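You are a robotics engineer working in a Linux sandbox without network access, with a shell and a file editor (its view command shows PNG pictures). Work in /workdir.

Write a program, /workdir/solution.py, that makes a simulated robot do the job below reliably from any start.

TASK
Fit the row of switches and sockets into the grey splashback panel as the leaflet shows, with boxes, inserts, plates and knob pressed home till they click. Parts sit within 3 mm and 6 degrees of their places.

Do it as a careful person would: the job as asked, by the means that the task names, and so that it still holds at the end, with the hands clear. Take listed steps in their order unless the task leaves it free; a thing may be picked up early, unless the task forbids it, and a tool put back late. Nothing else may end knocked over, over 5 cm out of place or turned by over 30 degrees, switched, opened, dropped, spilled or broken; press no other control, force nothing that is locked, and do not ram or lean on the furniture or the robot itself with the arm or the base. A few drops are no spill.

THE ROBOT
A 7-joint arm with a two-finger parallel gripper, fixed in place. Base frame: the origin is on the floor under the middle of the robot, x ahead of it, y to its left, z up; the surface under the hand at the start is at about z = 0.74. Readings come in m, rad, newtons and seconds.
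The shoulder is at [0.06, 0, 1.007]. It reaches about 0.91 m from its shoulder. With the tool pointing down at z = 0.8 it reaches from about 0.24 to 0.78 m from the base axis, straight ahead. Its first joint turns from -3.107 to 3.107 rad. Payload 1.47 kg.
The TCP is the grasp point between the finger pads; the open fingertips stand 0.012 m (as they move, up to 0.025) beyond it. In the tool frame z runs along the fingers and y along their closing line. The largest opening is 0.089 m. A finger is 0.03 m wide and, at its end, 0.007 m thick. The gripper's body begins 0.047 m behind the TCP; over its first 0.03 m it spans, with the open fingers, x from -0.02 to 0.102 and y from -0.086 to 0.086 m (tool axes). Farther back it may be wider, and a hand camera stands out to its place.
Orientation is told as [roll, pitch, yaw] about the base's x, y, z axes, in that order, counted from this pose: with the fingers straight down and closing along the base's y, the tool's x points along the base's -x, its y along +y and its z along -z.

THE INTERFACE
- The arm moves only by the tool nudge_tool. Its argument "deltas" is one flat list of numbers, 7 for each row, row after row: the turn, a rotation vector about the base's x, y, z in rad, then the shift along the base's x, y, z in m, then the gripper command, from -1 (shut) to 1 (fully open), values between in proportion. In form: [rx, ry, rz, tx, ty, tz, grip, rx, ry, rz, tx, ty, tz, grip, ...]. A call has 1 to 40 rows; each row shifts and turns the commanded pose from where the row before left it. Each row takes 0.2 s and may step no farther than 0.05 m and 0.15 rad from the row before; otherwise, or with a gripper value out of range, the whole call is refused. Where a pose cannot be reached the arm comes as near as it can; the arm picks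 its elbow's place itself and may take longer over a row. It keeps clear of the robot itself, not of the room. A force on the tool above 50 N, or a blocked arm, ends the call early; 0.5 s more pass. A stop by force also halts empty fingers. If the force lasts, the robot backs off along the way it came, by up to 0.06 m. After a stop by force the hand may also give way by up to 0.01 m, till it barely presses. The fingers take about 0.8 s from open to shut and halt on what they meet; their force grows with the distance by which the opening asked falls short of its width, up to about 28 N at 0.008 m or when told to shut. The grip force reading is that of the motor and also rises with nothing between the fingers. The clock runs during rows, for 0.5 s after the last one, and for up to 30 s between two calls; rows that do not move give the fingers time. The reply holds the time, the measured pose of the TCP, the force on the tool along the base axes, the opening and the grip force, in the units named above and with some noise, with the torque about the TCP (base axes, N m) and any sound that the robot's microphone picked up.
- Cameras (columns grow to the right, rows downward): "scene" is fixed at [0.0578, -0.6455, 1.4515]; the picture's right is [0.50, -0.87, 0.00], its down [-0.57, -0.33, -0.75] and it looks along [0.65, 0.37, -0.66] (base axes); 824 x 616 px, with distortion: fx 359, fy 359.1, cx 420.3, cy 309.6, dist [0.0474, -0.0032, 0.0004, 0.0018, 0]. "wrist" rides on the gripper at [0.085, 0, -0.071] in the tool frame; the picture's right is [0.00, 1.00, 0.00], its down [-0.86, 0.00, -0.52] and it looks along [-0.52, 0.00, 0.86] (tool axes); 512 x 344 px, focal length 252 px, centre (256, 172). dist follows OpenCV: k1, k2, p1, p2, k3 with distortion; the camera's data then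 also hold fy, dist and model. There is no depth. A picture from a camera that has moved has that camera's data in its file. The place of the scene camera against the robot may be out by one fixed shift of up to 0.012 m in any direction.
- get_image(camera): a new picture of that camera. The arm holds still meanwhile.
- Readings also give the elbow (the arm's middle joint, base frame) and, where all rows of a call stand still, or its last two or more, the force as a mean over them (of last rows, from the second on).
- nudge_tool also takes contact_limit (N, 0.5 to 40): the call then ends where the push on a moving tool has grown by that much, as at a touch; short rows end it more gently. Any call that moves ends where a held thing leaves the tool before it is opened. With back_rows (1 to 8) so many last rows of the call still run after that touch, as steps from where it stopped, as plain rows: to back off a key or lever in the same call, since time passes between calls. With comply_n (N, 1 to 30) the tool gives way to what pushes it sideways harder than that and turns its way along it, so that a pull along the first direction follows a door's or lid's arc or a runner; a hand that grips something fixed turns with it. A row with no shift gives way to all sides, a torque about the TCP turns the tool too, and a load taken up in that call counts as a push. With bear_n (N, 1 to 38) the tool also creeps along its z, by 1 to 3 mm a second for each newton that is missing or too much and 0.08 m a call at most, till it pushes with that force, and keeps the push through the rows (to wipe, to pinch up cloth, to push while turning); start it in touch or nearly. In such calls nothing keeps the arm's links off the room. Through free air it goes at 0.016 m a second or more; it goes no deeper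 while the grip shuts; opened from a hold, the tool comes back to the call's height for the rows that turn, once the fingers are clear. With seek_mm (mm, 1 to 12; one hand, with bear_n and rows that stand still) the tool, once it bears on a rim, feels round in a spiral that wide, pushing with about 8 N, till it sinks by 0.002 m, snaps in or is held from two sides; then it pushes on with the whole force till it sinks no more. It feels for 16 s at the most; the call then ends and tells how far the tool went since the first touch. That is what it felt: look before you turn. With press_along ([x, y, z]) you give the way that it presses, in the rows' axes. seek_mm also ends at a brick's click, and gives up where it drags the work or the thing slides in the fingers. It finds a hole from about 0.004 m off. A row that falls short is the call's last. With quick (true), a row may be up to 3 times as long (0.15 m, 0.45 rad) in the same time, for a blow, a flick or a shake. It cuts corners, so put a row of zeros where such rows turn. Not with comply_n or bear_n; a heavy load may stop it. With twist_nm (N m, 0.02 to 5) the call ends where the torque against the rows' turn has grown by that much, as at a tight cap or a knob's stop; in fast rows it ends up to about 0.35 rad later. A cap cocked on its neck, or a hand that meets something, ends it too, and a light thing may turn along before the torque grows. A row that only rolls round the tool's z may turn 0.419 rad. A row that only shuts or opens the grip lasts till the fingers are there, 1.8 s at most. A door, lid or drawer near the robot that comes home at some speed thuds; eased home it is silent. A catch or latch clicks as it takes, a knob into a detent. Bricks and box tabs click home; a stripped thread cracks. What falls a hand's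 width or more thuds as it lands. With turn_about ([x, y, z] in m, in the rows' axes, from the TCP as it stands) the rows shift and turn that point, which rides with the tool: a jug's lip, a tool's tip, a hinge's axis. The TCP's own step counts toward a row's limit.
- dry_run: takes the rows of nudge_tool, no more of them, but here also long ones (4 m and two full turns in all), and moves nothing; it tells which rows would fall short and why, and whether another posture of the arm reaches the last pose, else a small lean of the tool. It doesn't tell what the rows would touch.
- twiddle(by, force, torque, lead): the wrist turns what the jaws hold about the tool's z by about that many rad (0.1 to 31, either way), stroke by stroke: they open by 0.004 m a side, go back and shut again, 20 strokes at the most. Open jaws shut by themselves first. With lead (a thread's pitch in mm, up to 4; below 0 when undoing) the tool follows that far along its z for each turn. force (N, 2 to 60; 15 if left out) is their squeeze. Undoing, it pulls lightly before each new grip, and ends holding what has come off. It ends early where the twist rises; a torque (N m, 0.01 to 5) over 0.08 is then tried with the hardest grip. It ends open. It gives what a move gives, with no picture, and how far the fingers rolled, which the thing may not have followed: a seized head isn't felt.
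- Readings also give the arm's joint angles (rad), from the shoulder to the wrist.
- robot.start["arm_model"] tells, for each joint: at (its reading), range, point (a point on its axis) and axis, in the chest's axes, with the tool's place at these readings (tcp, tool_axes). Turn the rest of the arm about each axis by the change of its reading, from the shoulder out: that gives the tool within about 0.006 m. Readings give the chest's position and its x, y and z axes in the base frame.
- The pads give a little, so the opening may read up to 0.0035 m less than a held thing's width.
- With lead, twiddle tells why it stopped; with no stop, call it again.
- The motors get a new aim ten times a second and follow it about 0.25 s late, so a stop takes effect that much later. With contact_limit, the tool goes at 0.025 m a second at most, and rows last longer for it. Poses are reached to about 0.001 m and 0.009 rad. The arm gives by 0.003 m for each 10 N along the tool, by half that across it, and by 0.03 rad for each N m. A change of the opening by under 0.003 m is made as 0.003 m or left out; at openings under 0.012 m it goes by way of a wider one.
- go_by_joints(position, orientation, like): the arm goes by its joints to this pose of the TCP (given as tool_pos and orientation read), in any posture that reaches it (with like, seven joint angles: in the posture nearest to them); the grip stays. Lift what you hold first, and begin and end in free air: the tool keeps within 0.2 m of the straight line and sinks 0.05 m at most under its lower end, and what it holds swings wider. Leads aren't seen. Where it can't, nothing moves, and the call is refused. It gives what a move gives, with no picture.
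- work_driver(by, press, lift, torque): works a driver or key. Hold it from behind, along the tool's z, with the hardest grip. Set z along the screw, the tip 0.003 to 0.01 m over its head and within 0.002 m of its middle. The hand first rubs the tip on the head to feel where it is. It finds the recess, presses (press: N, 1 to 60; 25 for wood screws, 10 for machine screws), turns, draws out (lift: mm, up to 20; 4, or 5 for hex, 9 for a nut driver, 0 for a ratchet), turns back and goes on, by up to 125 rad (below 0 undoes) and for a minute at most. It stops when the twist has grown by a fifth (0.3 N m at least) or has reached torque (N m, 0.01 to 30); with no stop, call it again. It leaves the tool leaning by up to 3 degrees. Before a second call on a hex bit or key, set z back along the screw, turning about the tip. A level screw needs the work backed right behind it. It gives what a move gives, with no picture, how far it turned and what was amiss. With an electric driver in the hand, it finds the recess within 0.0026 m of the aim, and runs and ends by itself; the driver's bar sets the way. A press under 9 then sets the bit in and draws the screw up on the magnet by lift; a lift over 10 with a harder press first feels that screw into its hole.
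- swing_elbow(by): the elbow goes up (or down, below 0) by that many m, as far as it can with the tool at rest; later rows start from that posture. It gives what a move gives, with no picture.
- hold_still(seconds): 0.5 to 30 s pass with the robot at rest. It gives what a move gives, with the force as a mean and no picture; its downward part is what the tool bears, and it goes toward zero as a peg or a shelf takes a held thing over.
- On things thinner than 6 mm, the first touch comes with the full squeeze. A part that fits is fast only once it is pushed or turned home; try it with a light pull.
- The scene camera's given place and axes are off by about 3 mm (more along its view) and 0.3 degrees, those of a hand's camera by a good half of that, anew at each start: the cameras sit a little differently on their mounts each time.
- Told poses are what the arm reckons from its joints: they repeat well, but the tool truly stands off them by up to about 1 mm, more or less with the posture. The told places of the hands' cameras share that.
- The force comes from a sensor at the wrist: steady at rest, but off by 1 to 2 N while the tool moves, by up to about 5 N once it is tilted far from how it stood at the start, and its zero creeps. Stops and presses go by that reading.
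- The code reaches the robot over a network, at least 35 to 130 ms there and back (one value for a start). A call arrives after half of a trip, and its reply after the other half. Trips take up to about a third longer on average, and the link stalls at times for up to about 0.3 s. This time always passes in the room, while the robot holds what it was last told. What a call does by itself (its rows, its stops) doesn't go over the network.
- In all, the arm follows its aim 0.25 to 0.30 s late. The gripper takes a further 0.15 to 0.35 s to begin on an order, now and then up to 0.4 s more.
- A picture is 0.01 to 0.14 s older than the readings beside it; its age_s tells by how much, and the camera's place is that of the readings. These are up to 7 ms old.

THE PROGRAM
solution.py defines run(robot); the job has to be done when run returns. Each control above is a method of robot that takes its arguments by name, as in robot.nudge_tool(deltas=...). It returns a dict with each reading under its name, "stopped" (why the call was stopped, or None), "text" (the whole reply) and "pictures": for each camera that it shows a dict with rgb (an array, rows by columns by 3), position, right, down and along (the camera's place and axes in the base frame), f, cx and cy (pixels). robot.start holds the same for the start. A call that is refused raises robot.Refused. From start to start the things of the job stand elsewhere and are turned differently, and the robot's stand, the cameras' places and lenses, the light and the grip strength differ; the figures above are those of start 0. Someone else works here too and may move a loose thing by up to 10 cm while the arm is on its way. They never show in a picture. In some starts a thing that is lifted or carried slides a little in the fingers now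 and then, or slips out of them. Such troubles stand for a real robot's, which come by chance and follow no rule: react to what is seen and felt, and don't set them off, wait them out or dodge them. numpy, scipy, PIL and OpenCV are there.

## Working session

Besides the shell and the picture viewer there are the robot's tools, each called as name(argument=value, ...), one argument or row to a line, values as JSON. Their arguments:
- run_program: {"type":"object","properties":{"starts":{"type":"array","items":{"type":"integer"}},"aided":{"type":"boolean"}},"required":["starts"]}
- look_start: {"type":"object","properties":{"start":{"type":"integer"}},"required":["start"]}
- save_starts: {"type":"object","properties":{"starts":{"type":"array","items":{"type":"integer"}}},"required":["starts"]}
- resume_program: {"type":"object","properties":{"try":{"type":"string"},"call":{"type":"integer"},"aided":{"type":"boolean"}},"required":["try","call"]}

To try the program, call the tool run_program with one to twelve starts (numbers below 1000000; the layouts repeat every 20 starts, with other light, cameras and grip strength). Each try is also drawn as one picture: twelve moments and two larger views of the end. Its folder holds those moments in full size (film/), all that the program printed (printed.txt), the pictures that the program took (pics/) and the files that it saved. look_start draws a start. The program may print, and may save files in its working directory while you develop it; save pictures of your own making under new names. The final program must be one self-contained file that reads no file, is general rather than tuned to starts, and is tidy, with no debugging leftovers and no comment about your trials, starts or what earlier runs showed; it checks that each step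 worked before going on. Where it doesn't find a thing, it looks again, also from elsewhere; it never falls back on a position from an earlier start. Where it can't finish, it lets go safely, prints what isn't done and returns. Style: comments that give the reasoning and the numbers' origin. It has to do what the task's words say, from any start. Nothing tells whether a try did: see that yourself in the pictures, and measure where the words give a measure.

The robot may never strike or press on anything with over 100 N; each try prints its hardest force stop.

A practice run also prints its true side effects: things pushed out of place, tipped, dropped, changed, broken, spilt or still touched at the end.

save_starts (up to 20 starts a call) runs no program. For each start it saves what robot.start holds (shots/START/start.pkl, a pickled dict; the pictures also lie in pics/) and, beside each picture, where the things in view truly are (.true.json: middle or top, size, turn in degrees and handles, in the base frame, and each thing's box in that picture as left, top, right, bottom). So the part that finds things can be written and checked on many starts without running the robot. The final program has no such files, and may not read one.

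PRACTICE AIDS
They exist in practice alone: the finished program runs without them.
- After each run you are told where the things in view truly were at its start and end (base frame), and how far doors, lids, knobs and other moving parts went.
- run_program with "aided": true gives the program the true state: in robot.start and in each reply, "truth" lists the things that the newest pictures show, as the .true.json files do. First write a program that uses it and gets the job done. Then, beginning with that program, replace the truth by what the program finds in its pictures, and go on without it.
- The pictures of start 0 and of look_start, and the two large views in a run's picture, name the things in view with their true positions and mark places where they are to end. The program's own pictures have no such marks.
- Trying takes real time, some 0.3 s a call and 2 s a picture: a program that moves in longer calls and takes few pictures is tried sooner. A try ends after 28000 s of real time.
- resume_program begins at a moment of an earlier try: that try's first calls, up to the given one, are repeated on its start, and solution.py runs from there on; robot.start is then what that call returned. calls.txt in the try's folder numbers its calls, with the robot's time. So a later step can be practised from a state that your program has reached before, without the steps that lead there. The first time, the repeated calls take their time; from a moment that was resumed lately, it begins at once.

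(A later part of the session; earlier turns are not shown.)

```bash
cd /workdir; cat src/55_cavity.py src/60_fit.py
```

```text
# ---------------------------------------------------------------------------------------------
# A plate may lie under the board, between the battens.  The open hand does not pass a hole, so
# the shut fingers drag the plate against the far batten and tip it up there, like a coin in a
# corner, till its edge stands in the hole and can be pinched.  Poses are told in the hole's
# cross-section: y toward that batten, z up from the bench, lean of the fingertips toward it.
# ---------------------------------------------------------------------------------------------
BATTEN = 0.047              # from the row's middle to a batten's inner face
FINGER = 0.0055             # a fingertip's thickness at its rounded end
PINCH = 0.018               # how far the fingers reach over the edge of a pinched plate
SCOPE = 0.014               # how far shut fingers on a plate can go from the hole's middle


def raised_edge(angle, thickness):
    """The middle of the free edge of a plate that is tipped up in the batten's corner."""
    along, across = np.array([-np.cos(angle), np.sin(angle)]), np.array([np.sin(angle), np.cos(angle)])
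    return [BATTEN - thickness * np.sin(angle), 0.0] + 0.055 * along + thickness / 2 * across


class Retriever(Handler):
    def view_into(self, hole):
        """A picture from straight above a hole, of which only the inside counts."""
        R = tool_axes(hole.yaw + np.pi / 2, 0.35)
        self.arm.set_opening(MAX_OPENING)
        self.travel(hole.world([0.0, -0.012, 0.185]) - R @ CAMERA_AT, R)
        view = self.look()
        for z in (0.045, PANEL_HEIGHT):
            rim = hole.world([at_height(0.0322 * unit(a), z) for a in np.arange(0, 2 * np.pi, 0.1)])
            view.clear *= cv2.fillConvexPoly(np.zeros_like(view.clear),
                                             np.round(view.project(rim)).astype(np.int32), 1.0)
        return view

    def plate_under(self, hole):
        """The plate that lies under a hole, or None.  The rim hides much of it, so it counts as
        there if nearly all of its outline that does show lies on edges."""
        view = self.view_into(hole)
        if view.colour_class(BOX.colour).sum() > 0.15 * view.clear.sum():
            raise Missing("a box lies under the board, and its flange is wider than the holes")
        rough = view.fit(view.place_near(PLATES[-1], hole.p, np.arange(0, np.pi / 2, 0.06), 0.038))
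        plate = view.identify(rough, PLATES)
        log('  under', plate.kind.name, plate.match, plate.visible, plate.likeness, hole.local(plate.p) * 1e3, _err(plate) if plate.match > 0.5 else '')
        return plate if plate.match > 0.75 * np.clip(plate.visible / 0.6, 0.6, 1.0) else None

    def hole_pose(self, hole, point, lean, aside=0.0):
        """The pose with the spot `aside` from the fingertips' middle, toward the batten, at y, z."""
        R = tool_axes(hole.yaw, lean, hole.yaw + np.pi / 2)
        return hole.world([0.0, *point]) + aside * R[:, 1] - tip_length(0.0) * R[:, 2], R

    def line_up(self, hole, plate):
        """Drags the plate a step toward its place against the batten; tells whether it was there
        already.  Twisted on the spot it would stay behind the fingers; while it slides to and fro
        it turns along easily."""
        q, askew = hole.local(plate.p)[:2], wrap(plate.yaw - hole.yaw, np.pi / 2)
        square = abs(q[0]) < 0.004 and abs(askew) < 0.08
        if square and q[1] > BATTEN - 0.0275 - 0.0045:
            return True
        # It is squared up first, and only then pushed against the batten, with some to spare.
        shift = np.array([-1.1 * q[0], (0.023 if square else 0.008) - q[1]])
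        sways = int(abs(askew) / 0.25 + 0.75)
        share = np.linspace(0, 1, 8 + 8 * sways)
        start = np.clip(np.clip(q, -SCOPE - shift, SCOPE - shift), -SCOPE, SCOPE)
        path = (start + np.outer(share, shift)
                + np.outer(np.sin(2 * np.pi * sways * share), [0.005, 0.0]))
        self.drag(hole.world(np.c_[np.clip(path, -SCOPE, SCOPE), np.full(len(path), 0.013)]),
                  hole.yaw + np.pi / 2, -askew)
        return False

    def arc(self, hole, thickness, first, last, rows, aside=FINGER):
        """Poses on the rising edge, between two stances of (plate's slope, lean) in degrees."""
        return [self.hole_pose(hole, raised_edge(angle, thickness), lean, aside)
                for angle, lean in np.radians(np.linspace(first, last, rows + 1))]

    def push_up(self, hole, thickness, first, last, rows, force):
        """Follows an arc while pushing along the plate; tells whether the plate still resists."""
        arm, poses = self.arm, self.arc(hole, thickness, first, last, rows)
        slope = max(np.radians(first[0] + last[0]) / 2 - 0.1, 0.0)
        if not arm.bear([np.r_[turn_between(a[1], b[1]), b[0] - a[0]] for a, b in zip(poses, poses[1:])],
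                        force, hole.R @ [0.0, np.cos(slope), -np.sin(slope)]):
            return False
        corner = hole.local(arm.p + arm.R @ [0.0, -FINGER, tip_length(0.0)])[1:]
        gap, angle = min((np.linalg.norm(corner - raised_edge(a, thickness)), a) for a in np.arange(0, 1.2, 0.01))
        log('   arc', last, corner * 1e3, 'gap %.1f angle %.0f' % (gap * 1e3, np.degrees(angle)), hole.R.T @ arm.force)
        return gap < 0.004 and np.linalg.norm(arm.force) > force / 2

    def tip_up(self, hole, thickness):
        """Tips the plate up by its near edge; tells whether it still stands against the fingers."""
        arm = self.arm
        arm.set_opening(0.0)
        self.travel(*self.hole_pose(hole, (0.0, 0.08), -0.14))
        arm.follow([self.hole_pose(hole, (-0.013, 0.04), -0.14),
                    self.hole_pose(hole, (-0.021, 0.024), -0.14)], step=0.012)
        for y, step in ((-0.021, 0.003), (-0.0165, 0.001)):
            arm.line(*self.hole_pose(hole, (y, thickness - 0.0045), -0.14), step=step,
                     contact_limit=4.0)
        arm.feel_down(0.006, step=0.001)    # a shoulder of the finger lands on the plate's top
        if (arm.tip_height > hole.p[2] + thickness - 0.003
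                or not self.push_up(hole, thickness, (0, -8), (0, -8), 4, 8.0)
                or not self.push_up(hole, thickness, (0, -8), (13, -8), 6, 8.0)):
            return False
        # Near 28 degrees the plate can jump in its corner, and shut fingers would take that as a
        # blow.  Opened, the far finger folds on its spring instead: it pushes with just 3 N.
        arm.set_opening(0.016)
        arm.wait(0.4); _st(self, 'soft')
        arm.follow(self.arc(hole, thickness, (17, -7), (20, -5), 1, 0.003)
                   + self.arc(hole, thickness, (28, -2), (44, 4), 2, 0.003)); _st(self, 'past')
        ok = arm.follow(self.arc(hole, thickness, (45, 8), (49, 26), 4, 0.003)); _st(self, 'leant')
        return ok

    def pinch(self, hole, thickness):
        """From the tipped-up plate to a pinch on its faces; tells whether that holds it.  The far
        finger stays on the edge while the near one swings in under it, 4 mm deep.  Opening wider
        then takes the far finger off, and the plate falls onto the near one."""
        arm, foot = self.arm, np.array([BATTEN - 0.77 * thickness, 0.0])
        # 0.7 rad is as far as the hand can lean over the board.
        arm.follow([self.hole_pose(hole, foot + (-0.031, 0.0445), 0.7),
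                    self.hole_pose(hole, foot + (-0.0285, 0.0453), 0.7)], step=0.003); _st(self, 'leaned')
        arm.set_opening(0.026); _st(self, 'released')
        arm.set_opening(thickness + 0.007)
        arm.line(*self.hole_pose(hole, foot + (-0.0258, 0.0422), 0.52), step=0.003); _st(self, 'back')
        arm.line(arm.aim[0] + 0.008 * arm.aim[1][:, 2], step=0.002, contact_limit=4.0); _st(self, 'advanced')
        arm.set_opening(0.0); _st(self, 'closed')
        return abs(arm.opening - thickness) < 0.004

    def draw_out(self, hole, kind):
        """Draws the pinched plate out along itself; tells whether it came."""
        arm, thickness = self.arm, kind.outlines[0].top
        clear = arm.aim[0] + hole.R @ [0.0, -0.005, 0.004]
        free = arm.follow([(clear, arm.aim[1]), (clear - 0.065 * arm.aim[1][:, 2], arm.aim[1])],
                          step=0.005, contact_limit=8.0); _st(self, 'drawn')
        if not free or abs(arm.opening - thickness) > 0.004:
            return False
        self.held = Thing(kind, [0.0, -thickness / 2, tip_length(thickness) + 0.0275 - PINCH],
                          np.array([[-1.0, 0.0, 0.0], [0.0, 0.0, 1.0], [0.0, 1.0, 0.0]]))
        self.hold = arm.opening
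        return True

    def lay_flat(self):
        """Stands the pinched plate on its far edge, with the hand leaning as far as is safe; the
        lower finger then lets the near edge down and slips out from under it."""
        arm, lean = self.arm, 0.8
        heading = np.arctan2(arm.R[1, 0], arm.R[0, 0])
        arm.line(arm.aim[0] + 0.01 * UP, tool_axes(heading, lean, heading + np.pi / 2))
        spot, self.held = self.set_down(), None; _st(self, 'down')
        arm.set_opening(self.hold + 0.012)
        back = -at_height(arm.R[:, 2], 0.0) / np.sin(lean)
        low = arm.aim[0] + 0.018 * back - (arm.tip_height - spot[2] - 0.021) * UP
        arm.follow([(low, arm.aim[1]), (low + 0.015 * back, arm.aim[1])], step=0.004); _st(self, 'out')
        arm.rise(0.03)
        self.look_around(spot)

    def back_out(self):
        """Lets the plate fall back and takes the fingers out of the hole."""
        arm = self.arm
        self.held, arm.aim = None, (arm.p, arm.R)
        if arm.opening > 0.003:
            arm.set_opening(arm.opening + 0.005)
        arm.line(arm.p - 0.03 * arm.R[:, 2], step=0.006)
        arm.set_opening(0.0)
        arm.rise(0.04)

    def clear_cavity(self):
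        """Brings out what lies under the board, before the boxes shut the holes for good."""
        holes = [Thing(PANEL, self.panel.world([x, 0.0, 0.0]), self.panel.R) for x in SLOTS]
        for _ in range(50):
            plate = next(filter(None, map(self.plate_under, holes)), None)
            if plate is None:
                return
            holes.sort(key=lambda other: np.linalg.norm(other.p - plate.p))
            hole, thickness = holes[0], plate.kind.outlines[0].top
            if not self.line_up(hole, plate):
                continue
            _snap(self, 'tip_up')
            if (self.tip_up(hole, thickness) and self.pinch(hole, thickness)
                    and self.draw_out(hole, plate.kind)):
                log('ATTEMPT drawn')
                self.lay_flat()
            else:
                log('ATTEMPT failed')
                self.back_out()
        raise Missing(f"the {plate.kind.name} lies under the board and does not come out")
# ---------------------------------------------------------------------------------------------
# Fitting.
# ---------------------------------------------------------------------------------------------
# The leaflet's steps in order, with each part's place in the row from left to right.
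STEPS = [*[(BOX, x) for x in SLOTS], *zip(INSERTS, SLOTS), (FRAME, 0.0), *zip(PLATES, SLOTS),
         (KNOB, SLOTS[1])]


class Fitter(Retriever):
    def measure_held(self, goal):
        """Looks at the part in the fingers, in front of the row so that it stands out."""
        arm, kind = self.arm, self.held.kind
        held = Thing(CLOSE_UP.get(kind, kind), self.held.p, self.held.R)
        R = self.fitting_axes(held, goal)
        self.travel(goal.world([0.0, -0.09, 0.1 - kind.fit.seat]) - R @ held.p, R)
        view = self.look()
        view.show_between_fingers()

        def fitted(guess, shifts, turns, reaches):
            freedom = np.r_[np.abs(held.R.T) @ shifts, np.abs(held.R.T) @ turns]
            return view.fit(guess.moved(arm.p, arm.R), freedom, reaches=reaches)

        # Mostly it sits as it was gripped; else it has slid along the pads or turned between them.
        best = fitted(held, [0.0015, 0.0003, 0.0003], [0.005] * 3, (5, 4, 2.5, 1.5, 1.5))
        enough, pivot = best.match + 0.15, tip_length(arm.opening) * UP
        for slid, pitch in product((0.0, 0.004), (0.0, 0.12, -0.12)):
            if best.match > 0.72:
                break
            guess = Thing(held.kind, held.p + slid * UP - pivot, held.R).moved(pivot, rot([0, pitch, 0]))
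            thing = fitted(guess, [0.002, 0.0004, 0.0015], [0.01, 0.04, 0.01], (9, 6, 4, 2.5, 1.5, 1.5))
            if thing.match > max(best.match, enough):
                best = thing
        log('  match', best.match, enough - 0.15)
        if best.match > 0.45:
            self.held = Thing(kind, best.p, best.R).seen_from(arm.p, arm.R)
        return best.match > 0.45

    def lower_in(self, goal, spread):
        """Lowers the held part into its place; tells whether it went in.  The clearances are
        about 0.5 mm, and a push sideways would tip the part or unseat the one below.  So where
        it lands on the rim it is lifted and tried, lightly, at the next spot of a spiral."""
        arm, fit = self.arm, goal.kind.fit
        R = self.fitting_axes(self.held, goal)
        seated = goal.p - R @ self.held.p
        above = seated + (fit.rim + 0.002 - fit.seat) * UP

        def level():
            return arm.p[2] - seated[2] + fit.seat

        self.travel(above, R)
        arm.settle(above, R)
        for n in range(1, 8):
            # After a touch the arm aims at where it was pushed to: going on follows a chamfer.
            before = np.inf
            while fit.release + 0.001 < level() < before - 0.0007:
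                before = level()
                if before > fit.rim - 0.008:
                    arm.feel_down(before - max(fit.release, fit.rim - 0.01), step=0.001)
                else:
                    arm.feel_down(before - fit.release, limit=5.0, step=0.002)
                self.check_hold()
                log('   try', n, (goal.local(self.held.moved(arm.p, arm.R).p) + fit.seat * UP) * 1e3, turn_between(R, arm.R)[2] * 1e3)
            if level() < fit.caught:
                return True
            arm.follow([(at_height(arm.p, above[2]), arm.R),
                        (above + spread * np.sqrt(n / 6) * unit(2.4 * n), R)], step=0.01)
        arm.rise(0.01)
        return False

    def touch(self, pad, high):
        """Feels how far the face under the fingertips stands above `pad`.  A part that stands
        more than `high` has caught on an edge: it is rubbed about until it drops."""
        arm = self.arm
        arm.feel_down(arm.tip_height - pad[2] + 0.005, step=0.001 if self.held else 0.003)
        for radius in (0.002, 0.003, 0.0045):
            log('  touch', (arm.tip_height - pad[2]) * 1e3)
            if arm.tip_height - pad[2] < high:
                break
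            arm.rub(radius)
        return arm.tip_height - pad[2]

    def press_home(self, goal):
        """Presses on the part's middle, harder step by step, until it has clicked and so has
        anything under it that came loose.  Gives how high it then stands above its seat, and
        whether that is home: unlatched, a part stands 1.3 mm higher."""
        arm, fit = self.arm, goal.kind.fit
        wanted, before = sum(thing.kind is not FRAME for thing in {*self.fitted, goal}), arm.clicks
        pad = goal.world([0.0, 0.0, fit.pad])
        clear = goal.p[2] + goal.kind.height + 0.012
        if self.held is None:           # in a held box the fingertips are on its floor already
            arm.rise(max(clear - arm.tip_height, 0.0))
            arm.set_opening(fit.spread)
            arm.follow([(at_height(pad, arm.p[2]), arm.aim[1]),
                        (pad + (0.012 + tip_length(fit.spread)) * UP, arm.aim[1])], step=0.01)
        proud = self.touch(pad, 0.005 if self.held else 0.003)
        if -0.003 < proud < 0.008:
            proud = arm.press((22.0, 30.0, 38.0), lambda: arm.clicks >= wanted) - pad[2]
        log('  proud', proud * 1e3, arm.clicks, wanted)
        if self.held is None:
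            arm.rise(max(clear - arm.tip_height, 0.0))
        return proud, abs(proud) < (0.002 if arm.clicks >= min(wanted, before + 1) else 0.0006)

    def settle_frame(self, goal):
        """The frame has no catch: it drops over the inserts' metal plates, or else rests 4 mm
        higher on them.  Feels its ends in turn; tells whether both are down."""
        arm, down = self.arm, []
        arm.set_opening(0.0)
        for x in (-0.141, 0.141) * 3:
            pad = goal.world([x, 0.0, FRAME.height])
            self.travel(pad + (0.016 + tip_length(0.0)) * UP, tool_axes(goal.yaw + np.pi / 2))
            down.append(abs(self.touch(pad, 0.0014)) < 0.0014)
            arm.rise(0.015)
            if down[-2:] == [True, True]:
                return True
        return False

    def take_back(self, goal, proud):
        """Lifts a part that has not gone home off its place, to start afresh with it."""
        thing = Thing(goal.kind, goal.p + proud * UP, goal.R)
        heading = np.arctan2(self.arm.R[1, 0], self.arm.R[0, 0])
        p, R = self.grip_pose(thing, heading, 0.0, 0.0)
        self.grip(thing, Grasp(p, R, goal.kind.fit.width + 0.009, True, False))
        self.arm.rise(0.02, step=0.004)

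    def fit_part(self, goal):
        kind = goal.kind
        self.fetch(goal)
        # A part may slide in the fingers at any time, so it is measured anew for each search.
        for spread in (0.001, 0.0014, 0.002):
            if kind is not BOX:
                self.measure_held(goal)
            if self.lower_in(goal, spread):
                break
        else:
            raise Trouble(f"the {kind.name} does not go in")
        if kind is not BOX:
            self.let_go()
        if kind is FRAME:
            if not self.settle_frame(goal):
                raise Missing("the cover frame does not go down over the inserts")
        else:
            for _ in range(2):
                proud, home = self.press_home(goal)
                if home:
                    break
            else:
                if self.held is None:
                    self.take_back(goal, proud)
                raise Trouble(f"the {kind.name} did not click home")
            if self.held:
                self.let_go()
        self.fitted.append(goal)

    def persist(self, step, *args):
        """Does a step, and starts it afresh whenever it goes wrong in a way that may be mended."""
        for _ in range(8):
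            try:
                if self.held:
                    self.lay_aside()
                return step(*args)
            except Missing:
                raise
            except Dropped as drop:
                print(drop)
                self.arm.rise(0.03)
                self.look_around(drop.thing.p)
                log('DROP at', self.panel.local(drop.thing.p) * 1e3, _err(drop.thing))
            except Trouble as trouble:
                print(trouble)
        raise Missing("giving up after eight attempts")

    def press_again(self):
        """Where a catch was heard to let go and not to take again, presses all of the row."""
        for goal in self.fitted[-len(PLATES) - 1:]:
            if self.arm.clicks < len(STEPS) - 1 and goal.kind is not PLATES[1]:
                self.travel(goal.p + 0.07 * UP, tool_axes(goal.yaw + np.pi / 2))
                self.press_home(goal)

    def do_job(self):
        if self.panel is None:
            self.persist(self.measure_panel)
            self.persist(self.survey)
            self.persist(self.clear_cavity)
        for kind, x in STEPS[len(self.fitted):]:
            self.persist(self.fit_part,
                         Thing(kind, self.panel.world([x, 0.0, kind.fit.seat]), self.panel.R))
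        self.persist(self.press_again)

    def withdraw(self):
        """Puts down whatever is still held and lifts the hand clear."""
        arm = self.arm
        arm.wait(0.2)
        try:
            if self.held:
                self.lay_aside()
        except Trouble:
            if self.held:
                arm.feel_down(arm.tip_height - TABLE)
                self.let_go()
        arm.rise(max(TABLE + 0.2 - arm.p[2], 0.0))
        arm.set_opening(MAX_OPENING)


def run(robot):
    fitter = Fitter(robot)
    try:
        fitter.do_job()
    except (Trouble, robot.Refused) as trouble:
        print(trouble)
    fitter.withdraw()
    left = [kind.name for kind, _ in STEPS[len(fitter.fitted):]]
    print("Not fitted: " + ", ".join(left) if left else "All parts are fitted.")
```

```bash
cd /workdir; cat src/30_vision.py src/35_measure.py
```

```text
# ---------------------------------------------------------------------------------------------
# Seeing.  Colour only proposes places; a part counts as found where its outline fits the edges.
# ---------------------------------------------------------------------------------------------
BENCH_TINT = np.array([1.13, 1.0, 0.84])    # the bench's colour where the white parts are neutral


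def sample(image, uv):
    flat = np.asarray(uv, np.float32).reshape(-1, 2)
    pad = np.zeros((512 - len(flat) % 512, 2), np.float32)  # remap wants a modest 2-D map
    out = cv2.remap(image, np.vstack([flat, pad]).reshape(-1, 512, 2), None, cv2.INTER_LINEAR,
                    borderMode=cv2.BORDER_CONSTANT)
    return out.reshape(-1, *image.shape[2:])[:len(flat)].reshape(np.shape(uv)[:-1] + image.shape[2:])


def bench_colour(rgb):
    """The median of the brownish pixels."""
    pixels = cv2.GaussianBlur(rgb.astype(np.float32), (0, 0), 1.5)[::3, ::3].reshape(-1, 3) + 1
    warmth = pixels[:, 0] / pixels[:, 2]
    brown = (warmth > 1.17) & (warmth < 1.8) & (pixels[:, 1] > 30) & (pixels[:, 1] > pixels[:, 2])
    return np.median(pixels[brown] if brown.sum() > 200 else pixels, axis=0)


def white_balance(pictures):
    """The gains that give the bench in these pictures its true tint."""
    colours = np.array([bench_colour(picture["rgb"]) for picture in pictures])
    return BENCH_TINT / np.median(colours / colours[:, 1:2], axis=0)


def screened(points, eye, screen):
    """Which of the points a thing hides from an eye above it."""
    rise = (screen.p[2] + screen.kind.height - points[..., 2]) / (eye[2] - points[..., 2])
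    return (rise > 0) & np.any([screen.distance(points + (share * rise)[..., None] * (eye - points))
                                < 0.001 for share in (0.33, 0.66, 0.98)], axis=0)


class View:
    """A picture of the hand camera, with the camera's pose and the fingers masked out."""

    def __init__(self, picture, tool, opening, gains, mount):
        self.picture = picture
        self.f = picture["f"]
        self.centre = np.array([picture["cx"], picture["cy"]]) - 0.5    # counted to pixel middles
        self.set_mount(mount)
        rgb = picture["rgb"].astype(np.float32) * np.float32(gains)
        self.rgb = cv2.GaussianBlur(rgb / np.float32(bench_colour(rgb)[1]), (0, 0), 0.7)
        self.level = cv2.GaussianBlur(self.rgb.mean(2), (0, 0), 3) + 0.15
        self.channels = cv2.split(cv2.GaussianBlur(self.rgb, (0, 0), 1.0) + 0.03)
        self.mixes = {}
        self.tool, self.opening, self.between_fingers = tool, opening, False
        clear = np.zeros(rgb.shape[:2], np.uint8)
        clear[3:-3, 3:-3] = 1
        half, tip = opening / 2, tip_length(opening)
        pad = [(half, tip), (half + 0.007, tip), (half, tip - 0.04), (half + 0.015, tip - 0.04)]
        link = [(half - 0.002, tip - 0.038), (half + 0.015, tip - 0.038), (half + 0.04, -0.055),
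                (max(half - 0.02, 0), -0.055)]
        for side in (-1, 1):
            for profile in (pad, link):
                corners = np.array([(x, side * y, z) for y, z in profile for x in (-0.015, 0.015)])
                uv = self.project(tool[0] + corners @ tool[1].T)
                cv2.fillConvexPoly(clear, cv2.convexHull(np.round(uv).astype(np.int32)), 0)
        self.clear = cv2.erode(clear, np.ones((7, 7), np.uint8)).astype(np.float32)

    def show_between_fingers(self):
        """For a held part: the camera looks between the pads, so they hide nothing there."""
        self.between_fingers = True

    def set_mount(self, mount):
        """Corrects the told pose by a shift and a turn in the camera's own axes."""
        axes = np.array([self.picture[k] for k in ("right", "down", "along")]).T
        self.at = self.picture["position"] + axes @ mount[:3]
        self.axes = axes @ rot(mount[3:])

    def project(self, points):
        q = (points - self.at) @ self.axes
        return self.centre + self.f * q[..., :2] / np.maximum(q[..., 2:], 1e-3)

    def slopes(self, points):
        """Pixels moved per metre of each point's shift: an array (..., 2, 3)."""
        q = (points - self.at) @ self.axes
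        depth = np.maximum(q[..., 2], 1e-3)[..., None, None]
        return self.f / depth * (self.axes.T[:2] - q[..., :2, None] / depth * self.axes.T[2])

    def sees(self, points, screens=()):
        seen = sample(self.clear, self.project(points)) > 0.9
        if self.between_fingers:
            q = (points - self.tool[0]) @ self.tool[1]
            seen |= (np.abs(q[..., 1]) < self.opening / 2 + 0.002) & (np.abs(q[..., 0]) < 0.03)
        for screen in screens:
            seen &= ~screened(points, self.at, screen)
        return seen

    def mix(self, weights):
        """A colour mix and its gradient, the latter relative to the brightness thereabouts."""
        if weights not in self.mixes:
            image = self.rgb @ np.float32(weights)
            soft = cv2.GaussianBlur(image, (0, 0), 0.9)
            gradient = np.dstack([cv2.Sobel(soft, -1, 1, 0), cv2.Sobel(soft, -1, 0, 1)])
            self.mixes[weights] = image, gradient / (8 * self.level[..., None])
        return self.mixes[weights]

    def colour_class(self, name):
        """1 where a pixel has that colour.  The bounds lie about midway between the classes."""
        r, g, b = self.channels
        neutral = (b > 0.84 * r) & (b < 1.2 * r)
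        found = {"orange": (r > 1.9 * g) & (b < 0.72 * g + 0.03),
                 "red": (r > 1.6 * g) & (b > 0.75 * g),
                 "blue": (b > 1.8 * r) & (b > 1.3 * g),
                 "green": (g > 1.35 * r) & (g > 1.15 * b),
                 "black": neutral & (g < 0.85),
                 "white": neutral & (g > 0.9),
                 "slate": (b > 1.03 * r) & (b < 1.7 * r)}[name]
        return found * self.clear

    def rim(self, thing, outline):
        """The outline as seen from here.  A wall that faces the camera shows its foot and, if it
        looks wide enough, its top; any other only its top.  Gives these points, their numbers
        on the outline and their outward normals in the picture."""
        tops, feet = thing.world(outline.tops), thing.world(outline.feet)
        normals = outline.normals @ thing.R.T
        sight = self.at - tops
        facing = np.sum(normals * sight, 1)
        slopes = self.slopes(tops)
        along = np.einsum("nij,nj->ni", slopes, np.cross(thing.R[:, 2], normals))
        across = along[:, ::-1] * [1, -1] / np.linalg.norm(along, axis=1)[:, None]
        across *= np.sign(np.einsum("ni,nij,nj->n", across, slopes, normals))[:, None]
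        width = np.einsum("ni,nij,nj->n", across, slopes, feet - tops)
        show_top, show_foot = (facing < 0) | (width > 3), facing > 0
        if outline.hole and np.isscalar(outline.half):      # at its sides the near rim hides it
            show_foot = facing > 0.5 * np.linalg.norm(sight[:, :2], axis=1)
        numbers = np.r_[np.flatnonzero(show_top), np.flatnonzero(show_foot)]
        return np.vstack([tops[show_top], feet[show_foot]]), numbers, across[numbers]

    def edges(self, thing, reach, screens=()):
        """For each visible outline point: the point, the pixels it moves outward per metre, the
        way to the nearest strong edge (within about `reach` pixels), that edge's strength and
        the point's number."""
        found = [(np.zeros((0, 3)), np.zeros((0, 3)), np.zeros(0), np.zeros(0), np.zeros(0))]
        steps = np.arange(-reach - 1.5, reach + 1.6, 0.5)
        for i, outline in enumerate(thing.kind.outlines):
            points, numbers, across = self.rim(thing, outline)
            keep = self.sees(points, screens)
            if not keep.any():
                continue
            points, across = points[keep], across[keep]
            uv = self.project(points)
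            grid = uv[:, None] + steps[None, :, None] * across[:, None]
            side = across[:, None, ::-1] * [1, -1]
            profile = sum(sample(self.mix(outline.mix)[0], grid + s * side) for s in (-1, 0, 1)) / 3
            drop = (profile[:, :-2] - profile[:, 2:]) / sample(self.level, uv)[:, None]
            inner = drop[:, 1:-1]
            peaks = (inner >= drop[:, :-2]) & (inner >= drop[:, 2:])
            k = np.argmax(inner * peaks * np.exp(-0.5 * (steps[2:-2] / reach) ** 2), axis=1)
            rows = np.arange(len(k))
            before, best, after = (drop[rows, k + j] for j in range(3))
            shift = 0.5 * (before - after) / np.minimum(before - 2 * best + after, -1e-6)
            found.append((points, np.einsum("ni,nij->nj", across, self.slopes(points)),
                          steps[2:-2][k] + 0.5 * np.clip(shift, -1, 1), best * peaks[rows, k],
                          1000 * i + numbers[keep]))
        return [np.concatenate(column) for column in zip(*found)]

    def fit(self, thing, freedom=None, screens=(), reaches=(4, 3, 2, 1.5, 1.5)):
        """Moves the thing onto the edges.  `freedom` is how far it may plausibly be off along
        and about its own axes; by default it lies flat at its height."""
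        if freedom is None:
            freedom = (0.01, 0.01, 0, 0, 0, 0 if thing.kind.round else 0.2)
        freedom, moved = np.array(freedom), np.zeros(6)
        for reach in reaches:
            points, slopes, gaps, strengths, numbers = self.edges(thing, reach, screens)
            A = np.c_[slopes @ thing.R, np.cross(points - thing.p, slopes) @ thing.R] * freedom
            step = robust_step(A, gaps, strengths, reach, moved)
            moved += step
            thing.p = thing.p + thing.R @ (freedom * step)[:3]
            thing.R = thing.R @ rot((freedom * step)[3:])
        good = (np.abs(gaps - A @ step) < 0.9) & (strengths > 0.025)
        thing.visible = len(set(numbers)) / sum(len(o.tops) for o in thing.kind.outlines)
        thing.match = (len(set(numbers[good])) / max(len(set(numbers)), 1)
                       * min(thing.visible / 0.6, 1))
        return thing

    def likeness(self, thing, screens=()):
        """How well the thing's top shows its marks (a correlation), or else its plain colour."""
        face, top = thing.kind.face, thing.kind.outlines[0]
        if face is None:
            inside = (top.tops - top.middle) * [0.8, 0.8, 1]
            if np.max(top.half) > 0.1:
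                inside = top.tops - 0.006 * top.normals
            points = thing.world(inside)
            points = points[self.sees(points, screens)]
            shown = sample(self.colour_class(thing.kind.colour), self.project(points))
            return shown.mean() if len(points) > 4 else 0.0
        points = thing.world(face.points)
        seen = self.sees(points, screens)
        if face.pattern[seen].sum() < 0.7 * face.pattern.sum():
            return 0.0
        uv = self.project(points[seen])
        both = np.c_[sample(self.mix(face.mix)[0], uv) / sample(self.level, uv).mean(),
                     face.pattern[seen]]
        shading = np.c_[face.points[seen, :2], np.ones(len(uv))]
        shown, pattern = (both - shading @ np.linalg.lstsq(shading, both, rcond=None)[0]).T
        return shown @ pattern / np.sqrt((shown @ shown + len(uv) * 0.01 ** 2) * (pattern @ pattern))

    def place_near(self, kind, p, yaws, span, screens=()):
        """The best pose of a flat-lying part within `span` of p, by the gradient on its outline."""
        cell = max(1.3 * np.linalg.norm(p - self.at) / self.f, 0.001)
        shifts = ground_grid((0, 0), span, cell, 0.0).reshape(-1, 3)
        best, best_score = None, -np.inf
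        for yaw in yaws:
            thing, score = Thing(kind, p, rot_z(yaw)), 0.0
            for outline in kind.outlines:
                points, _, across = self.rim(thing, outline)
                uv = self.project(points + shifts[:, None])
                gradient = sample(self.mix(outline.mix)[1], uv)
                drop = -np.sum(gradient * across, -1)
                vote = drop * np.abs(drop) / (np.sum(gradient ** 2, -1) + 0.03 ** 2)
                score = score + (vote * sample(self.clear, uv)) @ self.sees(points, screens)
            if score.max() > best_score:
                best, best_score = Thing(kind, p + shifts[score.argmax()], thing.R), score.max()
        return best

    def proposals(self, kind, centre, span, z, yaws):
        """Poses round `centre` where a patch of the kind's colour and shape lies, best first."""
        shape = kind.outlines[0]
        cell = np.clip(np.max(shape.half) / 8, 0.002, 0.005)
        ground = ground_grid(centre, span, cell, z)
        uv = self.project(ground + shape.top * UP)
        patch, seen = sample(self.colour_class(kind.colour), uv), sample(self.clear, uv)
        around = ground_grid((0, 0), np.linalg.norm(shape.half) + 0.025, cell, 0.0)
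        scores = []
        for yaw in yaws:
            gap = np.max([o.distance(around @ rot_z(yaw)) for o in kind.outlines
                          if o is shape or o.hole], axis=0)
            inside, outside = np.float32(gap < 0), np.float32((gap > 0.007) & (gap < 0.018))
            scores.append(cv2.filter2D(patch, -1, inside)
                          / np.maximum(cv2.filter2D(seen, -1, inside), 0.7 * inside.sum())
                          - 0.7 * cv2.filter2D(patch, -1, outside / outside.sum()))
        score = cv2.GaussianBlur(np.max(scores, 0), (0, 0), 1)
        peaks = (score > 0.3) & (score >= cv2.dilate(score, np.ones((11, 11), np.uint8)))
        best = np.argsort(-score[peaks])[:16]
        return zip(ground[peaks][best], yaws[np.argmax(scores, 0)[peaks][best]])

    def identify(self, rough, kinds, screens=()):
        """Which of these kinds, and which way round, a fitted outline is."""
        options = [Thing(kind, rough.p, rough.R @ rot_z(quarter * np.pi / 2)) for kind in kinds
                   for quarter in range(4 // kind.ways if kind.face else 1)]
        thing = self.fit(max(options, key=lambda t: self.likeness(t, screens)), screens=screens)
        thing.likeness = self.likeness(thing, screens)
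        return thing

    def find(self, kinds, centre, span, z, screens=()):
        """The parts of these kinds, which share an outline, that lie flat at height z round
        `centre`, best first."""
        shape = kinds[-1]
        step = 0.01 / np.max(shape.half)
        yaws = np.zeros(1) if shape.round else np.arange(0, shape.repeats, step)
        tries = [0.0] if shape.round else step * np.linspace(-1, 1, 9)
        things = []
        for p, yaw in self.proposals(shape, centre, span, z, yaws):
            rough = self.fit(self.place_near(shape, p, yaw + tries, 0.012, screens), screens=screens)
            if rough.match < 0.3:
                continue
            thing = self.identify(rough, kinds, screens)
            if thing.match > 0.4 and thing.likeness > 0.3:
                things.append(thing)
        things.sort(key=lambda t: -t.match)
        return [t for i, t in enumerate(things) if all(u.distance(t.p) > 0 for u in things[:i])]


def edge_weights(gaps, strengths, reach):
    """One over the variance (0.4 pixels each) for clear edges, less for faint and stray ones."""
    return np.clip(strengths / 0.05, 0, 1) ** 2 / 0.4 ** 2 / (1 + (gaps / (0.35 * reach)) ** 2) ** 2


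def robust_step(A, gaps, strengths, reach, so_far):
    """Reweighted least squares, for unknowns scaled to a spread of one about their start."""
    step = np.zeros(len(so_far))
    for _ in range(4):
        weighted = A.T * edge_weights(gaps - A @ step, strengths, reach)
        step = np.linalg.solve(weighted @ A + np.eye(len(step)), weighted @ gaps - so_far)
    return step


def find_panel(view):
    """The panel, with its x to the right as seen from the robot, or None."""
    for panel in view.find([PANEL], view.at, 0.45, TABLE):
        if panel.match > 0.55:
            if panel.local(SHOULDER)[1] > 0:
                panel.R = rot_z(np.pi) @ panel.R
            return panel
    return None


def find_leaflet(view, panel):
    """The leaflet behind the panel, or None.  It is where the picture is white just inside the
    sheet's foot and sides, and not just outside them."""
    white = cv2.GaussianBlur(view.colour_class("white"), (0, 0), 2)
    edge = np.array([(x, 0.0, 0.0) for x in np.linspace(-0.19, 0.19, 20)]
                    + [(x, y, 0.0) for x in (-0.21, 0.21) for y in np.linspace(0.02, 0.12, 5)])
    inward = np.where(edge[:, 1:2] == 0, [0.0, 0.008, 0.0], edge * [-0.06, 0.0, 0.0])
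    feet = panel.world([(x, y, 0.0) for x in np.arange(-0.25, 0.25, 0.01)
                        for y in np.arange(0.11, 0.34, 0.004)])
    best, best_score = None, 0.4
    for yaw in panel.yaw + np.arange(-0.3, 0.31, 0.025):
        R = rot_z(yaw) @ rot([LEAFLET_SLOPE, 0.0, 0.0])
        inside, outside = (sample(white, view.project(feet[:, None] + (edge + way * inward) @ R.T))
                           for way in (1, -1))
        score = (inside * (1 - outside)).mean(1)
        if score.max() > best_score:
            best, best_score = Thing(LEAFLET, feet[score.argmax()] + 0.15 * R[:, 1], R), score.max()
    return best


def calibrate(views, panel):
    """Fits the panel's place and the camera's mount to several views at once; gives the mount.
    The spreads are the told ones: 2 mm and 3 mrad for the mount, a little more for each pose.
    The last two unknowns take up the widening of the board's and the holes' edges by blur."""
    spread = np.r_[0.01, 0.01, 0.05, [0.002] * 3, [0.003] * 3,
                   np.tile([0.0003] * 3 + [0.0007] * 3, len(views)), 0.3, 0.5]
    total = np.zeros(len(spread))
    for reach in (4, 3, 2, 1.5, 1.5):
        rows, gaps, strengths = [], [], []
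        for i, view in enumerate(views):
            own = slice(9 + 6 * i, 15 + 6 * i)
            view.set_mount(total[3:9] + total[own])
            points, slopes, gap, strength, _ = view.edges(panel, reach)
            in_hole = np.abs(panel.local(points)[:, :2] / PANEL.half).max(1) < 0.9
            A = np.zeros((len(gap), len(spread)))
            A[:, :3] = np.c_[slopes[:, :2], np.cross(points - panel.p, slopes)[:, 2]]
            A[:, 3:9] = A[:, own] = -np.c_[slopes @ view.axes,
                                           np.cross(points - view.at, slopes) @ view.axes]
            A[:, -2:] = np.c_[~in_hole, in_hole]
            rows.append(A * spread)
            gaps.append(gap - A[:, -2:] @ total[-2:])
            strengths.append(np.minimum(strength, 0.028))   # neighbouring points share errors
        step = spread * robust_step(np.vstack(rows), np.concatenate(gaps),
                                    np.concatenate(strengths), reach, total / spread)
        total += step
        panel.p, panel.R = panel.p + at_height(step, 0.0), rot_z(step[2]) @ panel.R
    return total[3:9]
```

```bash
cd /workdir; tmp/L 082_start211 . 200 | tail -60; ls runs/082_start211*/ | head -80; cat tmp/lib.py; cat tmp/trap.py; cat tmp/e36.py; cat tmp/v.py
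```

```text
[132|246] PRINT the fingers met something on their way to the box
[132|246] SNAP 132 fit_part box
[134|249] TEXT : [[1.0, 0.0, 0.0], [0.0, 1.0, 0.0], [0.0, 0.0, 1.0]]
[135|249] approach #31 box score 1.00 true-est [-0.1 -0.5 -0.1] yaw 0.0 tilt 0 r 0.55 lean 0.00 twist 0.00 open 24 upright 2.6s
[137|252] TEXT : [[1.0, 0.0, 0.0], [0.0, 1.0, 0.0], [0.0, 0.0, 1.0]]
[138|253] TEXT : [[1.0, 0.0, 0.0], [0.0, 1.0, 0.0], [0.0, 0.0, 1.0]]
[140|256] TEXT : [[1.0, 0.0, 0.0], [0.0, 1.0, 0.0], [0.0, 0.0, 1.0]]
[140|256] TROUBLE in grip the fingers met something on their way to the box
[140|256] PRINT the fingers met something on their way to the box
[140|256] SNAP 140 fit_part box
[142|258] TEXT : [[1.0, 0.0, 0.0], [0.0, 1.0, 0.0], [0.0, 0.0, 1.0]]
[143|258] approach #32 box score 0.98 true-est [-0.5 -0.3 -0.1] yaw 0.0 tilt 0 r 0.55 lean 0.00 twist -0.00 open 24 upright 3.1s
[145|262] TEXT : [[1.0, 0.0, 0.0], [0.0, 1.0, 0.0], [0.0, 0.0, 1.0]]
[146|263] TEXT : [[1.0, 0.0, 0.0], [0.0, 1.0, 0.0], [0.0, 0.0, 1.0]]
[148|266] TEXT : [[1.0, 0.0, 0.0], [0.0, 1.0, 0.0], [0.0, 0.0, 1.0]]
[148|266] TROUBLE in grip the fingers met something on their way to the box
[148|266] PRINT the fingers met something on their way to the box
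[148|266] SNAP 148 fit_part box
[150|268] TEXT : [[1.0, 0.0, 0.0], [0.0, 1.0, 0.0], [0.0, 0.0, 1.0]]
[151|268] approach #33 box score 0.96 true-est [-0.1 -0.6 -0.1] yaw 0.0 tilt 0 r 0.55 lean 0.00 twist 0.00 open 24 upright 2.5s
[153|272] TEXT : [[1.0, 0.0, 0.0], [0.0, 1.0, 0.0], [0.0, 0.0, 1.0]]
[154|274] TEXT : [[1.0, 0.0, 0.0], [0.0, 1.0, 0.0], [0.0, 0.0, 1.0]]
[156|276] TEXT : [[1.0, 0.0, 0.0], [0.0, 1.0, 0.0], [0.0, 0.0, 1.0]]
[156|276] TROUBLE in grip the fingers met something on their way to the box
[156|276] PRINT the fingers met something on their way to the box
[156|276] SNAP 156 fit_part box
[158|278] TEXT : [[1.0, 0.0, 0.0], [0.0, 1.0, 0.0], [0.0, 0.0, 1.0]]
[159|278] approach #34 box score 1.00 true-est [-0.1 -0.6 -0.1] yaw 0.0 tilt 0 r 0.55 lean 0.00 twist 0.00 open 24 upright 2.6s
[161|282] TEXT : [[1.0, 0.0, 0.0], [0.0, 1.0, 0.0], [0.0, 0.0, 1.0]]
[162|283] TEXT : [[1.0, 0.0, 0.0], [0.0, 1.0, 0.0], [0.0, 0.0, 1.0]]
[164|286] TEXT : [[1.0, 0.0, 0.0], [0.0, 1.0, 0.0], [0.0, 0.0, 1.0]]
[164|286] TROUBLE in grip the fingers met something on their way to the box
[164|286] PRINT the fingers met something on their way to the box
[164|286] SNAP 164 fit_part box
[166|288] TEXT : [[1.0, 0.0, 0.0], [0.0, 1.0, 0.0], [0.0, 0.0, 1.0]]
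[167|288] approach #35 box score 1.00 true-est [-0.4 -0.6 -0.1] yaw 0.0 tilt 0 r 0.55 lean 0.00 twist 0.00 open 24 upright 3.1s
[169|292] TEXT : [[1.0, 0.0, 0.0], [0.0, 1.0, 0.0], [0.0, 0.0, 1.0]]
[170|293] TEXT : [[1.0, 0.0, 0.0], [0.0, 1.0, 0.0], [0.0, 0.0, 1.0]]
[172|296] TEXT : [[1.0, 0.0, 0.0], [0.0, 1.0, 0.0], [0.0, 0.0, 1.0]]
[172|296] TROUBLE in grip the fingers met something on their way to the box
[172|296] PRINT the fingers met something on their way to the box
[172|296] SNAP 172 fit_part box
[174|298] TEXT : [[1.0, 0.0, 0.0], [0.0, 1.0, 0.0], [0.0, 0.0, 1.0]]
[175|298] approach #36 box score 0.98 true-est [-0.6 -0.6 -0.1] yaw 0.0 tilt 0 r 0.55 lean 0.00 twist 0.00 open 24 upright 2.6s
[177|302] TEXT : [[1.0, 0.0, 0.0], [0.0, 1.0, 0.0], [0.0, 0.0, 1.0]]
[178|303] TEXT : [[1.0, 0.0, 0.0], [0.0, 1.0, 0.0], [0.0, 0.0, 1.0]]
[180|306] TEXT : [[1.0, 0.0, 0.0], [0.0, 1.0, 0.0], [0.0, 0.0, 1.0]]
[180|306] TROUBLE in grip the fingers met something on their way to the box
[180|306] PRINT the fingers met something on their way to the box
[180|306] PRINT giving up after eight attempts
[182|308] TEXT : [[1.0, 0.0, 0.0], [0.0, 1.0, 0.0], [0.0, 0.0, 1.0]]
[183|309] PRINT Not fitted: box, box, box, red insert, blue insert, black insert, green insert, cover frame, rocker plate, dimmer plate, socket plate, aerial plate, knob
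[185|312] leaflet est-true [  2.  -23.   -3.1] yaw -0.2602
[185|312] final cover frame true-est [   7.2 -153.4  -56.6] yaw 4.0 tilt 0 [0.74, 0.752]
[185|312] final rocker plate true-est [321.9  30.4 -63.2] yaw 79.0 tilt 0 [0.74, 0.755]
[185|312] final dimmer plate true-est [-298.3 -134.1  -63.9] yaw 32.0 tilt 0 [0.74, 0.752]
[185|312] final socket plate true-est [283.9   2.3 -63.3] yaw 16.0 tilt 0 [0.74, 0.755]
[185|312] final aerial plate true-est [-438.   142.9  -63.3] yaw -57.0 tilt 0 [0.74, 0.755]
[185|312] final knob true-est [529.9  76.2 -77.1] yaw 0.0 tilt 0 [0.74, 0.755]
[185|312] RESULT fitted 1 clicks 1 bad ['cover frame', 'rocker plate', 'dimmer plate', 'socket plate', 'aerial plate', 'knob'] real 277s
calls.txt
d_001_measure_panel.pkl
d_002_measure_panel.pkl
d_003_measure_panel.pkl
d_004_measure_panel.pkl
d_005_measure_panel.pkl
d_006_measure_panel.pkl
d_007_measure_panel.pkl
d_008_measure_panel.pkl
d_009_survey.pkl
d_010_survey.pkl
d_011_survey.pkl
d_012_survey.pkl
d_013_survey.pkl
d_014_survey.pkl
d_015_survey.pkl
d_016_survey.pkl
d_017_survey.pkl
d_018_survey.pkl
d_019_view_into.pkl
d_020_view_into.pkl
d_021_view_into.pkl
d_022_look_around.pkl
d_023_view_into.pkl
d_024_view_into.pkl
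d_025_view_into.pkl
d_026_view_into.pkl
d_027_approach.pkl
d_028_approach.pkl
d_029_approach.pkl
d_030_approach.pkl
d_031_approach.pkl
d_032_approach.pkl
d_033_approach.pkl
d_034_approach.pkl
d_035_approach.pkl
d_036_approach.pkl
d_037_run.pkl
film
film.png
log.txt
pics
printed.txt
s_0061.pkl
s_0097.pkl
s_0114.pkl
s_0124.pkl
s_0132.pkl
s_0140.pkl
s_0148.pkl
s_0156.pkl
s_0164.pkl
s_0172.pkl
solution.py
import glob,pickle,sys,os
def log(*a): pass
def _st(*a): pass
exec(''.join(open(f).read() for f in sorted(glob.glob('/workdir/src/[0-8]*.py'))))
np.set_printoptions(precision=3,suppress=True,linewidth=200)
def load(f):
    d=pickle.load(open(f,'rb')); r=d['reply']
    tool=(np.array(r['tool_pos']),Rotation.from_euler('xyz',r['orientation']).as_matrix()@ZERO_ORIENTATION)
    return d,tool,r['opening']
def tp(j,name,look=True):
    """truth of a part in panel coordinates"""
    if look: j.look()
    T=[t for t in _D['truth'] or [] if name in t['name']]
    if not T:
        j.robot.get_image(camera='scene'); T=[t for t in _D['truth'] or [] if name in t['name']]
    if not T: return None
    t=T[0]; return j.panel.local(np.array(t['centre'])),wrap(np.radians(t['yaw'])-j.panel.yaw,np.pi/2),t['tilt'],t['foot_top_z']
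def tip(j):
    a=j.arm; return j.panel.local(a.p+tip_length(a.opening)*a.R[:,2])
def st(j,tag,name,look=True):
    t=tp(j,name) if look else None
    log(tag,'tip',tip(j)*1e3,'F',j.panel.R.T@j.arm.force,'open %.1f'%(j.arm.opening*1e3),t and (t[0]*1e3,round(np.degrees(t[1])),t[2],t[3]),j.arm.reply['stopped'] and 'STOP')
    return t
def pose(j,q,R,opening=0.0):
    return j.panel.world(q)-tip_length(opening)*R[:,2],R
def drag(j,name,at,shift,turn,top,force=4.0):
    arm=j.arm; P=j.panel; R=tool_axes(P.yaw+np.pi/2-turn/2)
    arm.follow([(at_height(arm.p,max(arm.p[2],P.p[2]+0.09)),arm.aim[1]),pose(j,[at[0],at[1],0.07],R),pose(j,[at[0],at[1],top+0.008],R)],step=0.02)
    arm.feel_down(0.014); st(j,' touch',name,False)
    n=int(np.linalg.norm(shift)/0.003)+2
    arm.send([np.zeros(6)]*2+[np.r_[0,0,turn,P.R@np.r_[shift,0]]/n]*n,bear_n=force); arm.aim=arm.p,arm.R
    st(j,' dragged',name,False)
    arm.follow([pose(j,[*tip(j)[:2],0.075],arm.R)],step=0.02)
class Geo:
    def __init__(s,j,hx,T): s.j=j; s.P=j.panel; s.hx=hx; s.T=T
    def at(s,y,z,l,o):
        P=s.P; R=tool_axes(P.yaw,l,P.yaw+np.pi/2)
        return P.world([s.hx,y,z])-o*(P.R@[0,np.cos(l),np.sin(l)])-tip_length(0)*R[:,2],R
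    def edge(s,a,H): return np.array([0.047-(s.T-H)*np.sin(a)-0.055*np.cos(a),0.055*np.sin(a)+H*np.cos(a)])
    def along(s,a): return [float(x) for x in s.P.R@[0,np.cos(a),-np.sin(a)]]
    def rows(s,ps): return [np.r_[turn_between(a[1],b[1]),b[0]-a[0]] for a,b in zip(ps,ps[1:])]
_N=['dimmer plate']
def _st(j,tag): return st(j,tag,_N[0])
def true_thing(j,N):
    q,yaw,tilt,_=tp(j,N); k=_KINDS[N]
    return Thing(k,j.panel.world([q[0],q[1],0]),rot_z(j.panel.yaw+yaw))
def centre(j,N,hole):
    for k in range(7):
        t=true_thing(j,N); q=hole.local(t.p); yaw=wrap(t.yaw-hole.yaw,np.pi/2); log('plate at',q*1e3,np.degrees(yaw))
        if abs(q[0])<0.003 and abs(yaw)<0.07 and q[1]>0.0165: return True
        last=abs(q[0])<0.005 and abs(yaw)<0.1
        j.drag(hole,t,np.array([-1.15*q[0],(0.023 if last else 0.012)-q[1]]),-yaw)
    return False
import re
def _st(j,tag):
    if tag in _SHOW: return st(j,tag,_N[0])
def run(robot):
    j=Fitter(_Robot(robot)); arm=j.arm; P=j.panel
    name=_CASE; _N[0]=name; T=_KINDS[name].outlines[0].top; n=0
    for _ in range(4*_COUNT):
        t=true_thing(j,name); hole=min(j.holes(),key=lambda h:np.linalg.norm(h.p-t.p)); x,y,_=hole.local(t.p); a=wrap(t.yaw-hole.yaw,np.pi/2)
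        if abs(x)>0.0045 or abs(a)>0.07 or y<0.0155:
            ok=abs(x)<0.005 and abs(a)<0.1; j.drag(hole,t,np.array([-1.1*x,(0.023 if ok else 0.008)-y]),-a); continue
        up=j.tip_up(hole,T); t1=tp(j,name)[2]; ok=up and j.pinch(hole,T); t2=tp(j,name)[2]
        log('ATTEMPT','at %.0f %.0f %.0f'%(x*1e3,y*1e3,np.degrees(a)),'up',up,t1,'pinch',ok,t2,'%.1f'%(arm.opening*1e3)); j.back_out(); n+=1
        if n==_COUNT: break
def _st(j,tag):
    if tag in _SHOW:
        t=tp(j,_N[0]); log('   ',tag,'tip',tip(j)[1:]*1e3,'F',(j.panel.R.T@j.arm.force)[1:],'open %.0f'%(j.arm.opening*1e3),'tilt',t[2],t[0][1:]*1e3)
_CASE='dimmer plate'; _COUNT=8; _SHOW=('leaned','released'); _W=0.016; _A=0.003; _END=(49,26); _P=(-0.028,0.0455)
```

```bash
cd /workdir; sed -n 95,135p runs/082_start211/calls.txt | cut -c1-260; tmp/L 082_start211 . 200 | grep -v TEXT | sed -n 1,60p | tail -32
```

```text
95 183.6 s get_image
96 186.2 s nudge_tool
97 186.2 s get_image
98 190.4 s nudge_tool
99 190.5 s get_image
100 194.3 s nudge_tool
101 195.7 s nudge_tool
102 198.4 s nudge_tool
103 200.0 s nudge_tool
104 205.6 s nudge_tool
105 209.1 s nudge_tool
106 210.1 s nudge_tool
107 213.4 s nudge_tool
108 216.4 s nudge_tool
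109 217.7 s nudge_tool
110 219.1 s nudge_tool
111 220.5 s nudge_tool
112 221.6 s nudge_tool
113 222.8 s nudge_tool
114 224.4 s nudge_tool
115 226.2 s nudge_tool
116 228.3 s nudge_tool
117 228.3 s get_image
118 229.7 s nudge_tool
119 229.8 s get_image
120 231.8 s nudge_tool
121 232.8 s nudge_tool
122 234.0 s nudge_tool
123 235.4 s nudge_tool
124 236.3 s nudge_tool
125 237.9 s nudge_tool
126 238.9 s nudge_tool
127 238.9 s get_image
128 241.4 s nudge_tool
129 242.4 s nudge_tool
130 243.8 s nudge_tool
131 245.2 s nudge_tool
132 246.2 s nudge_tool
133 247.8 s nudge_tool
134 248.7 s nudge_tool
135 248.8 s get_image
[124|236] SNAP 124 fit_part box
[127|239] approach #30 box score 1.00 true-est [-0.3 -0.4 -0.1] yaw 0.0 tilt 0 r 0.55 lean 0.00 twist 0.00 open 24 upright 2.3s
[132|246] TROUBLE in grip the fingers met something on their way to the box
[132|246] PRINT the fingers met something on their way to the box
[132|246] SNAP 132 fit_part box
[135|249] approach #31 box score 1.00 true-est [-0.1 -0.5 -0.1] yaw 0.0 tilt 0 r 0.55 lean 0.00 twist 0.00 open 24 upright 2.6s
[140|256] TROUBLE in grip the fingers met something on their way to the box
[140|256] PRINT the fingers met something on their way to the box
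[140|256] SNAP 140 fit_part box
[143|258] approach #32 box score 0.98 true-est [-0.5 -0.3 -0.1] yaw 0.0 tilt 0 r 0.55 lean 0.00 twist -0.00 open 24 upright 3.1s
[148|266] TROUBLE in grip the fingers met something on their way to the box
[148|266] PRINT the fingers met something on their way to the box
[148|266] SNAP 148 fit_part box
[151|268] approach #33 box score 0.96 true-est [-0.1 -0.6 -0.1] yaw 0.0 tilt 0 r 0.55 lean 0.00 twist 0.00 open 24 upright 2.5s
[156|276] TROUBLE in grip the fingers met something on their way to the box
[156|276] PRINT the fingers met something on their way to the box
[156|276] SNAP 156 fit_part box
[159|278] approach #34 box score 1.00 true-est [-0.1 -0.6 -0.1] yaw 0.0 tilt 0 r 0.55 lean 0.00 twist 0.00 open 24 upright 2.6s
[164|286] TROUBLE in grip the fingers met something on their way to the box
[164|286] PRINT the fingers met something on their way to the box
[164|286] SNAP 164 fit_part box
[167|288] approach #35 box score 1.00 true-est [-0.4 -0.6 -0.1] yaw 0.0 tilt 0 r 0.55 lean 0.00 twist 0.00 open 24 upright 3.1s
[172|296] TROUBLE in grip the fingers met something on their way to the box
[172|296] PRINT the fingers met something on their way to the box
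[172|296] SNAP 172 fit_part box
[175|298] approach #36 box score 0.98 true-est [-0.6 -0.6 -0.1] yaw 0.0 tilt 0 r 0.55 lean 0.00 twist 0.00 open 24 upright 2.6s
[180|306] TROUBLE in grip the fingers met something on their way to the box
[180|306] PRINT the fingers met something on their way to the box
[180|306] PRINT giving up after eight attempts
[183|309] PRINT Not fitted: box, box, box, red insert, blue insert, black insert, green insert, cover frame, rocker plate, dimmer plate, socket plate, aerial plate, knob
[185|312] leaflet est-true [  2.  -23.   -3.1] yaw -0.2602
[185|312] final cover frame true-est [   7.2 -153.4  -56.6] yaw 4.0 tilt 0 [0.74, 0.752]
```

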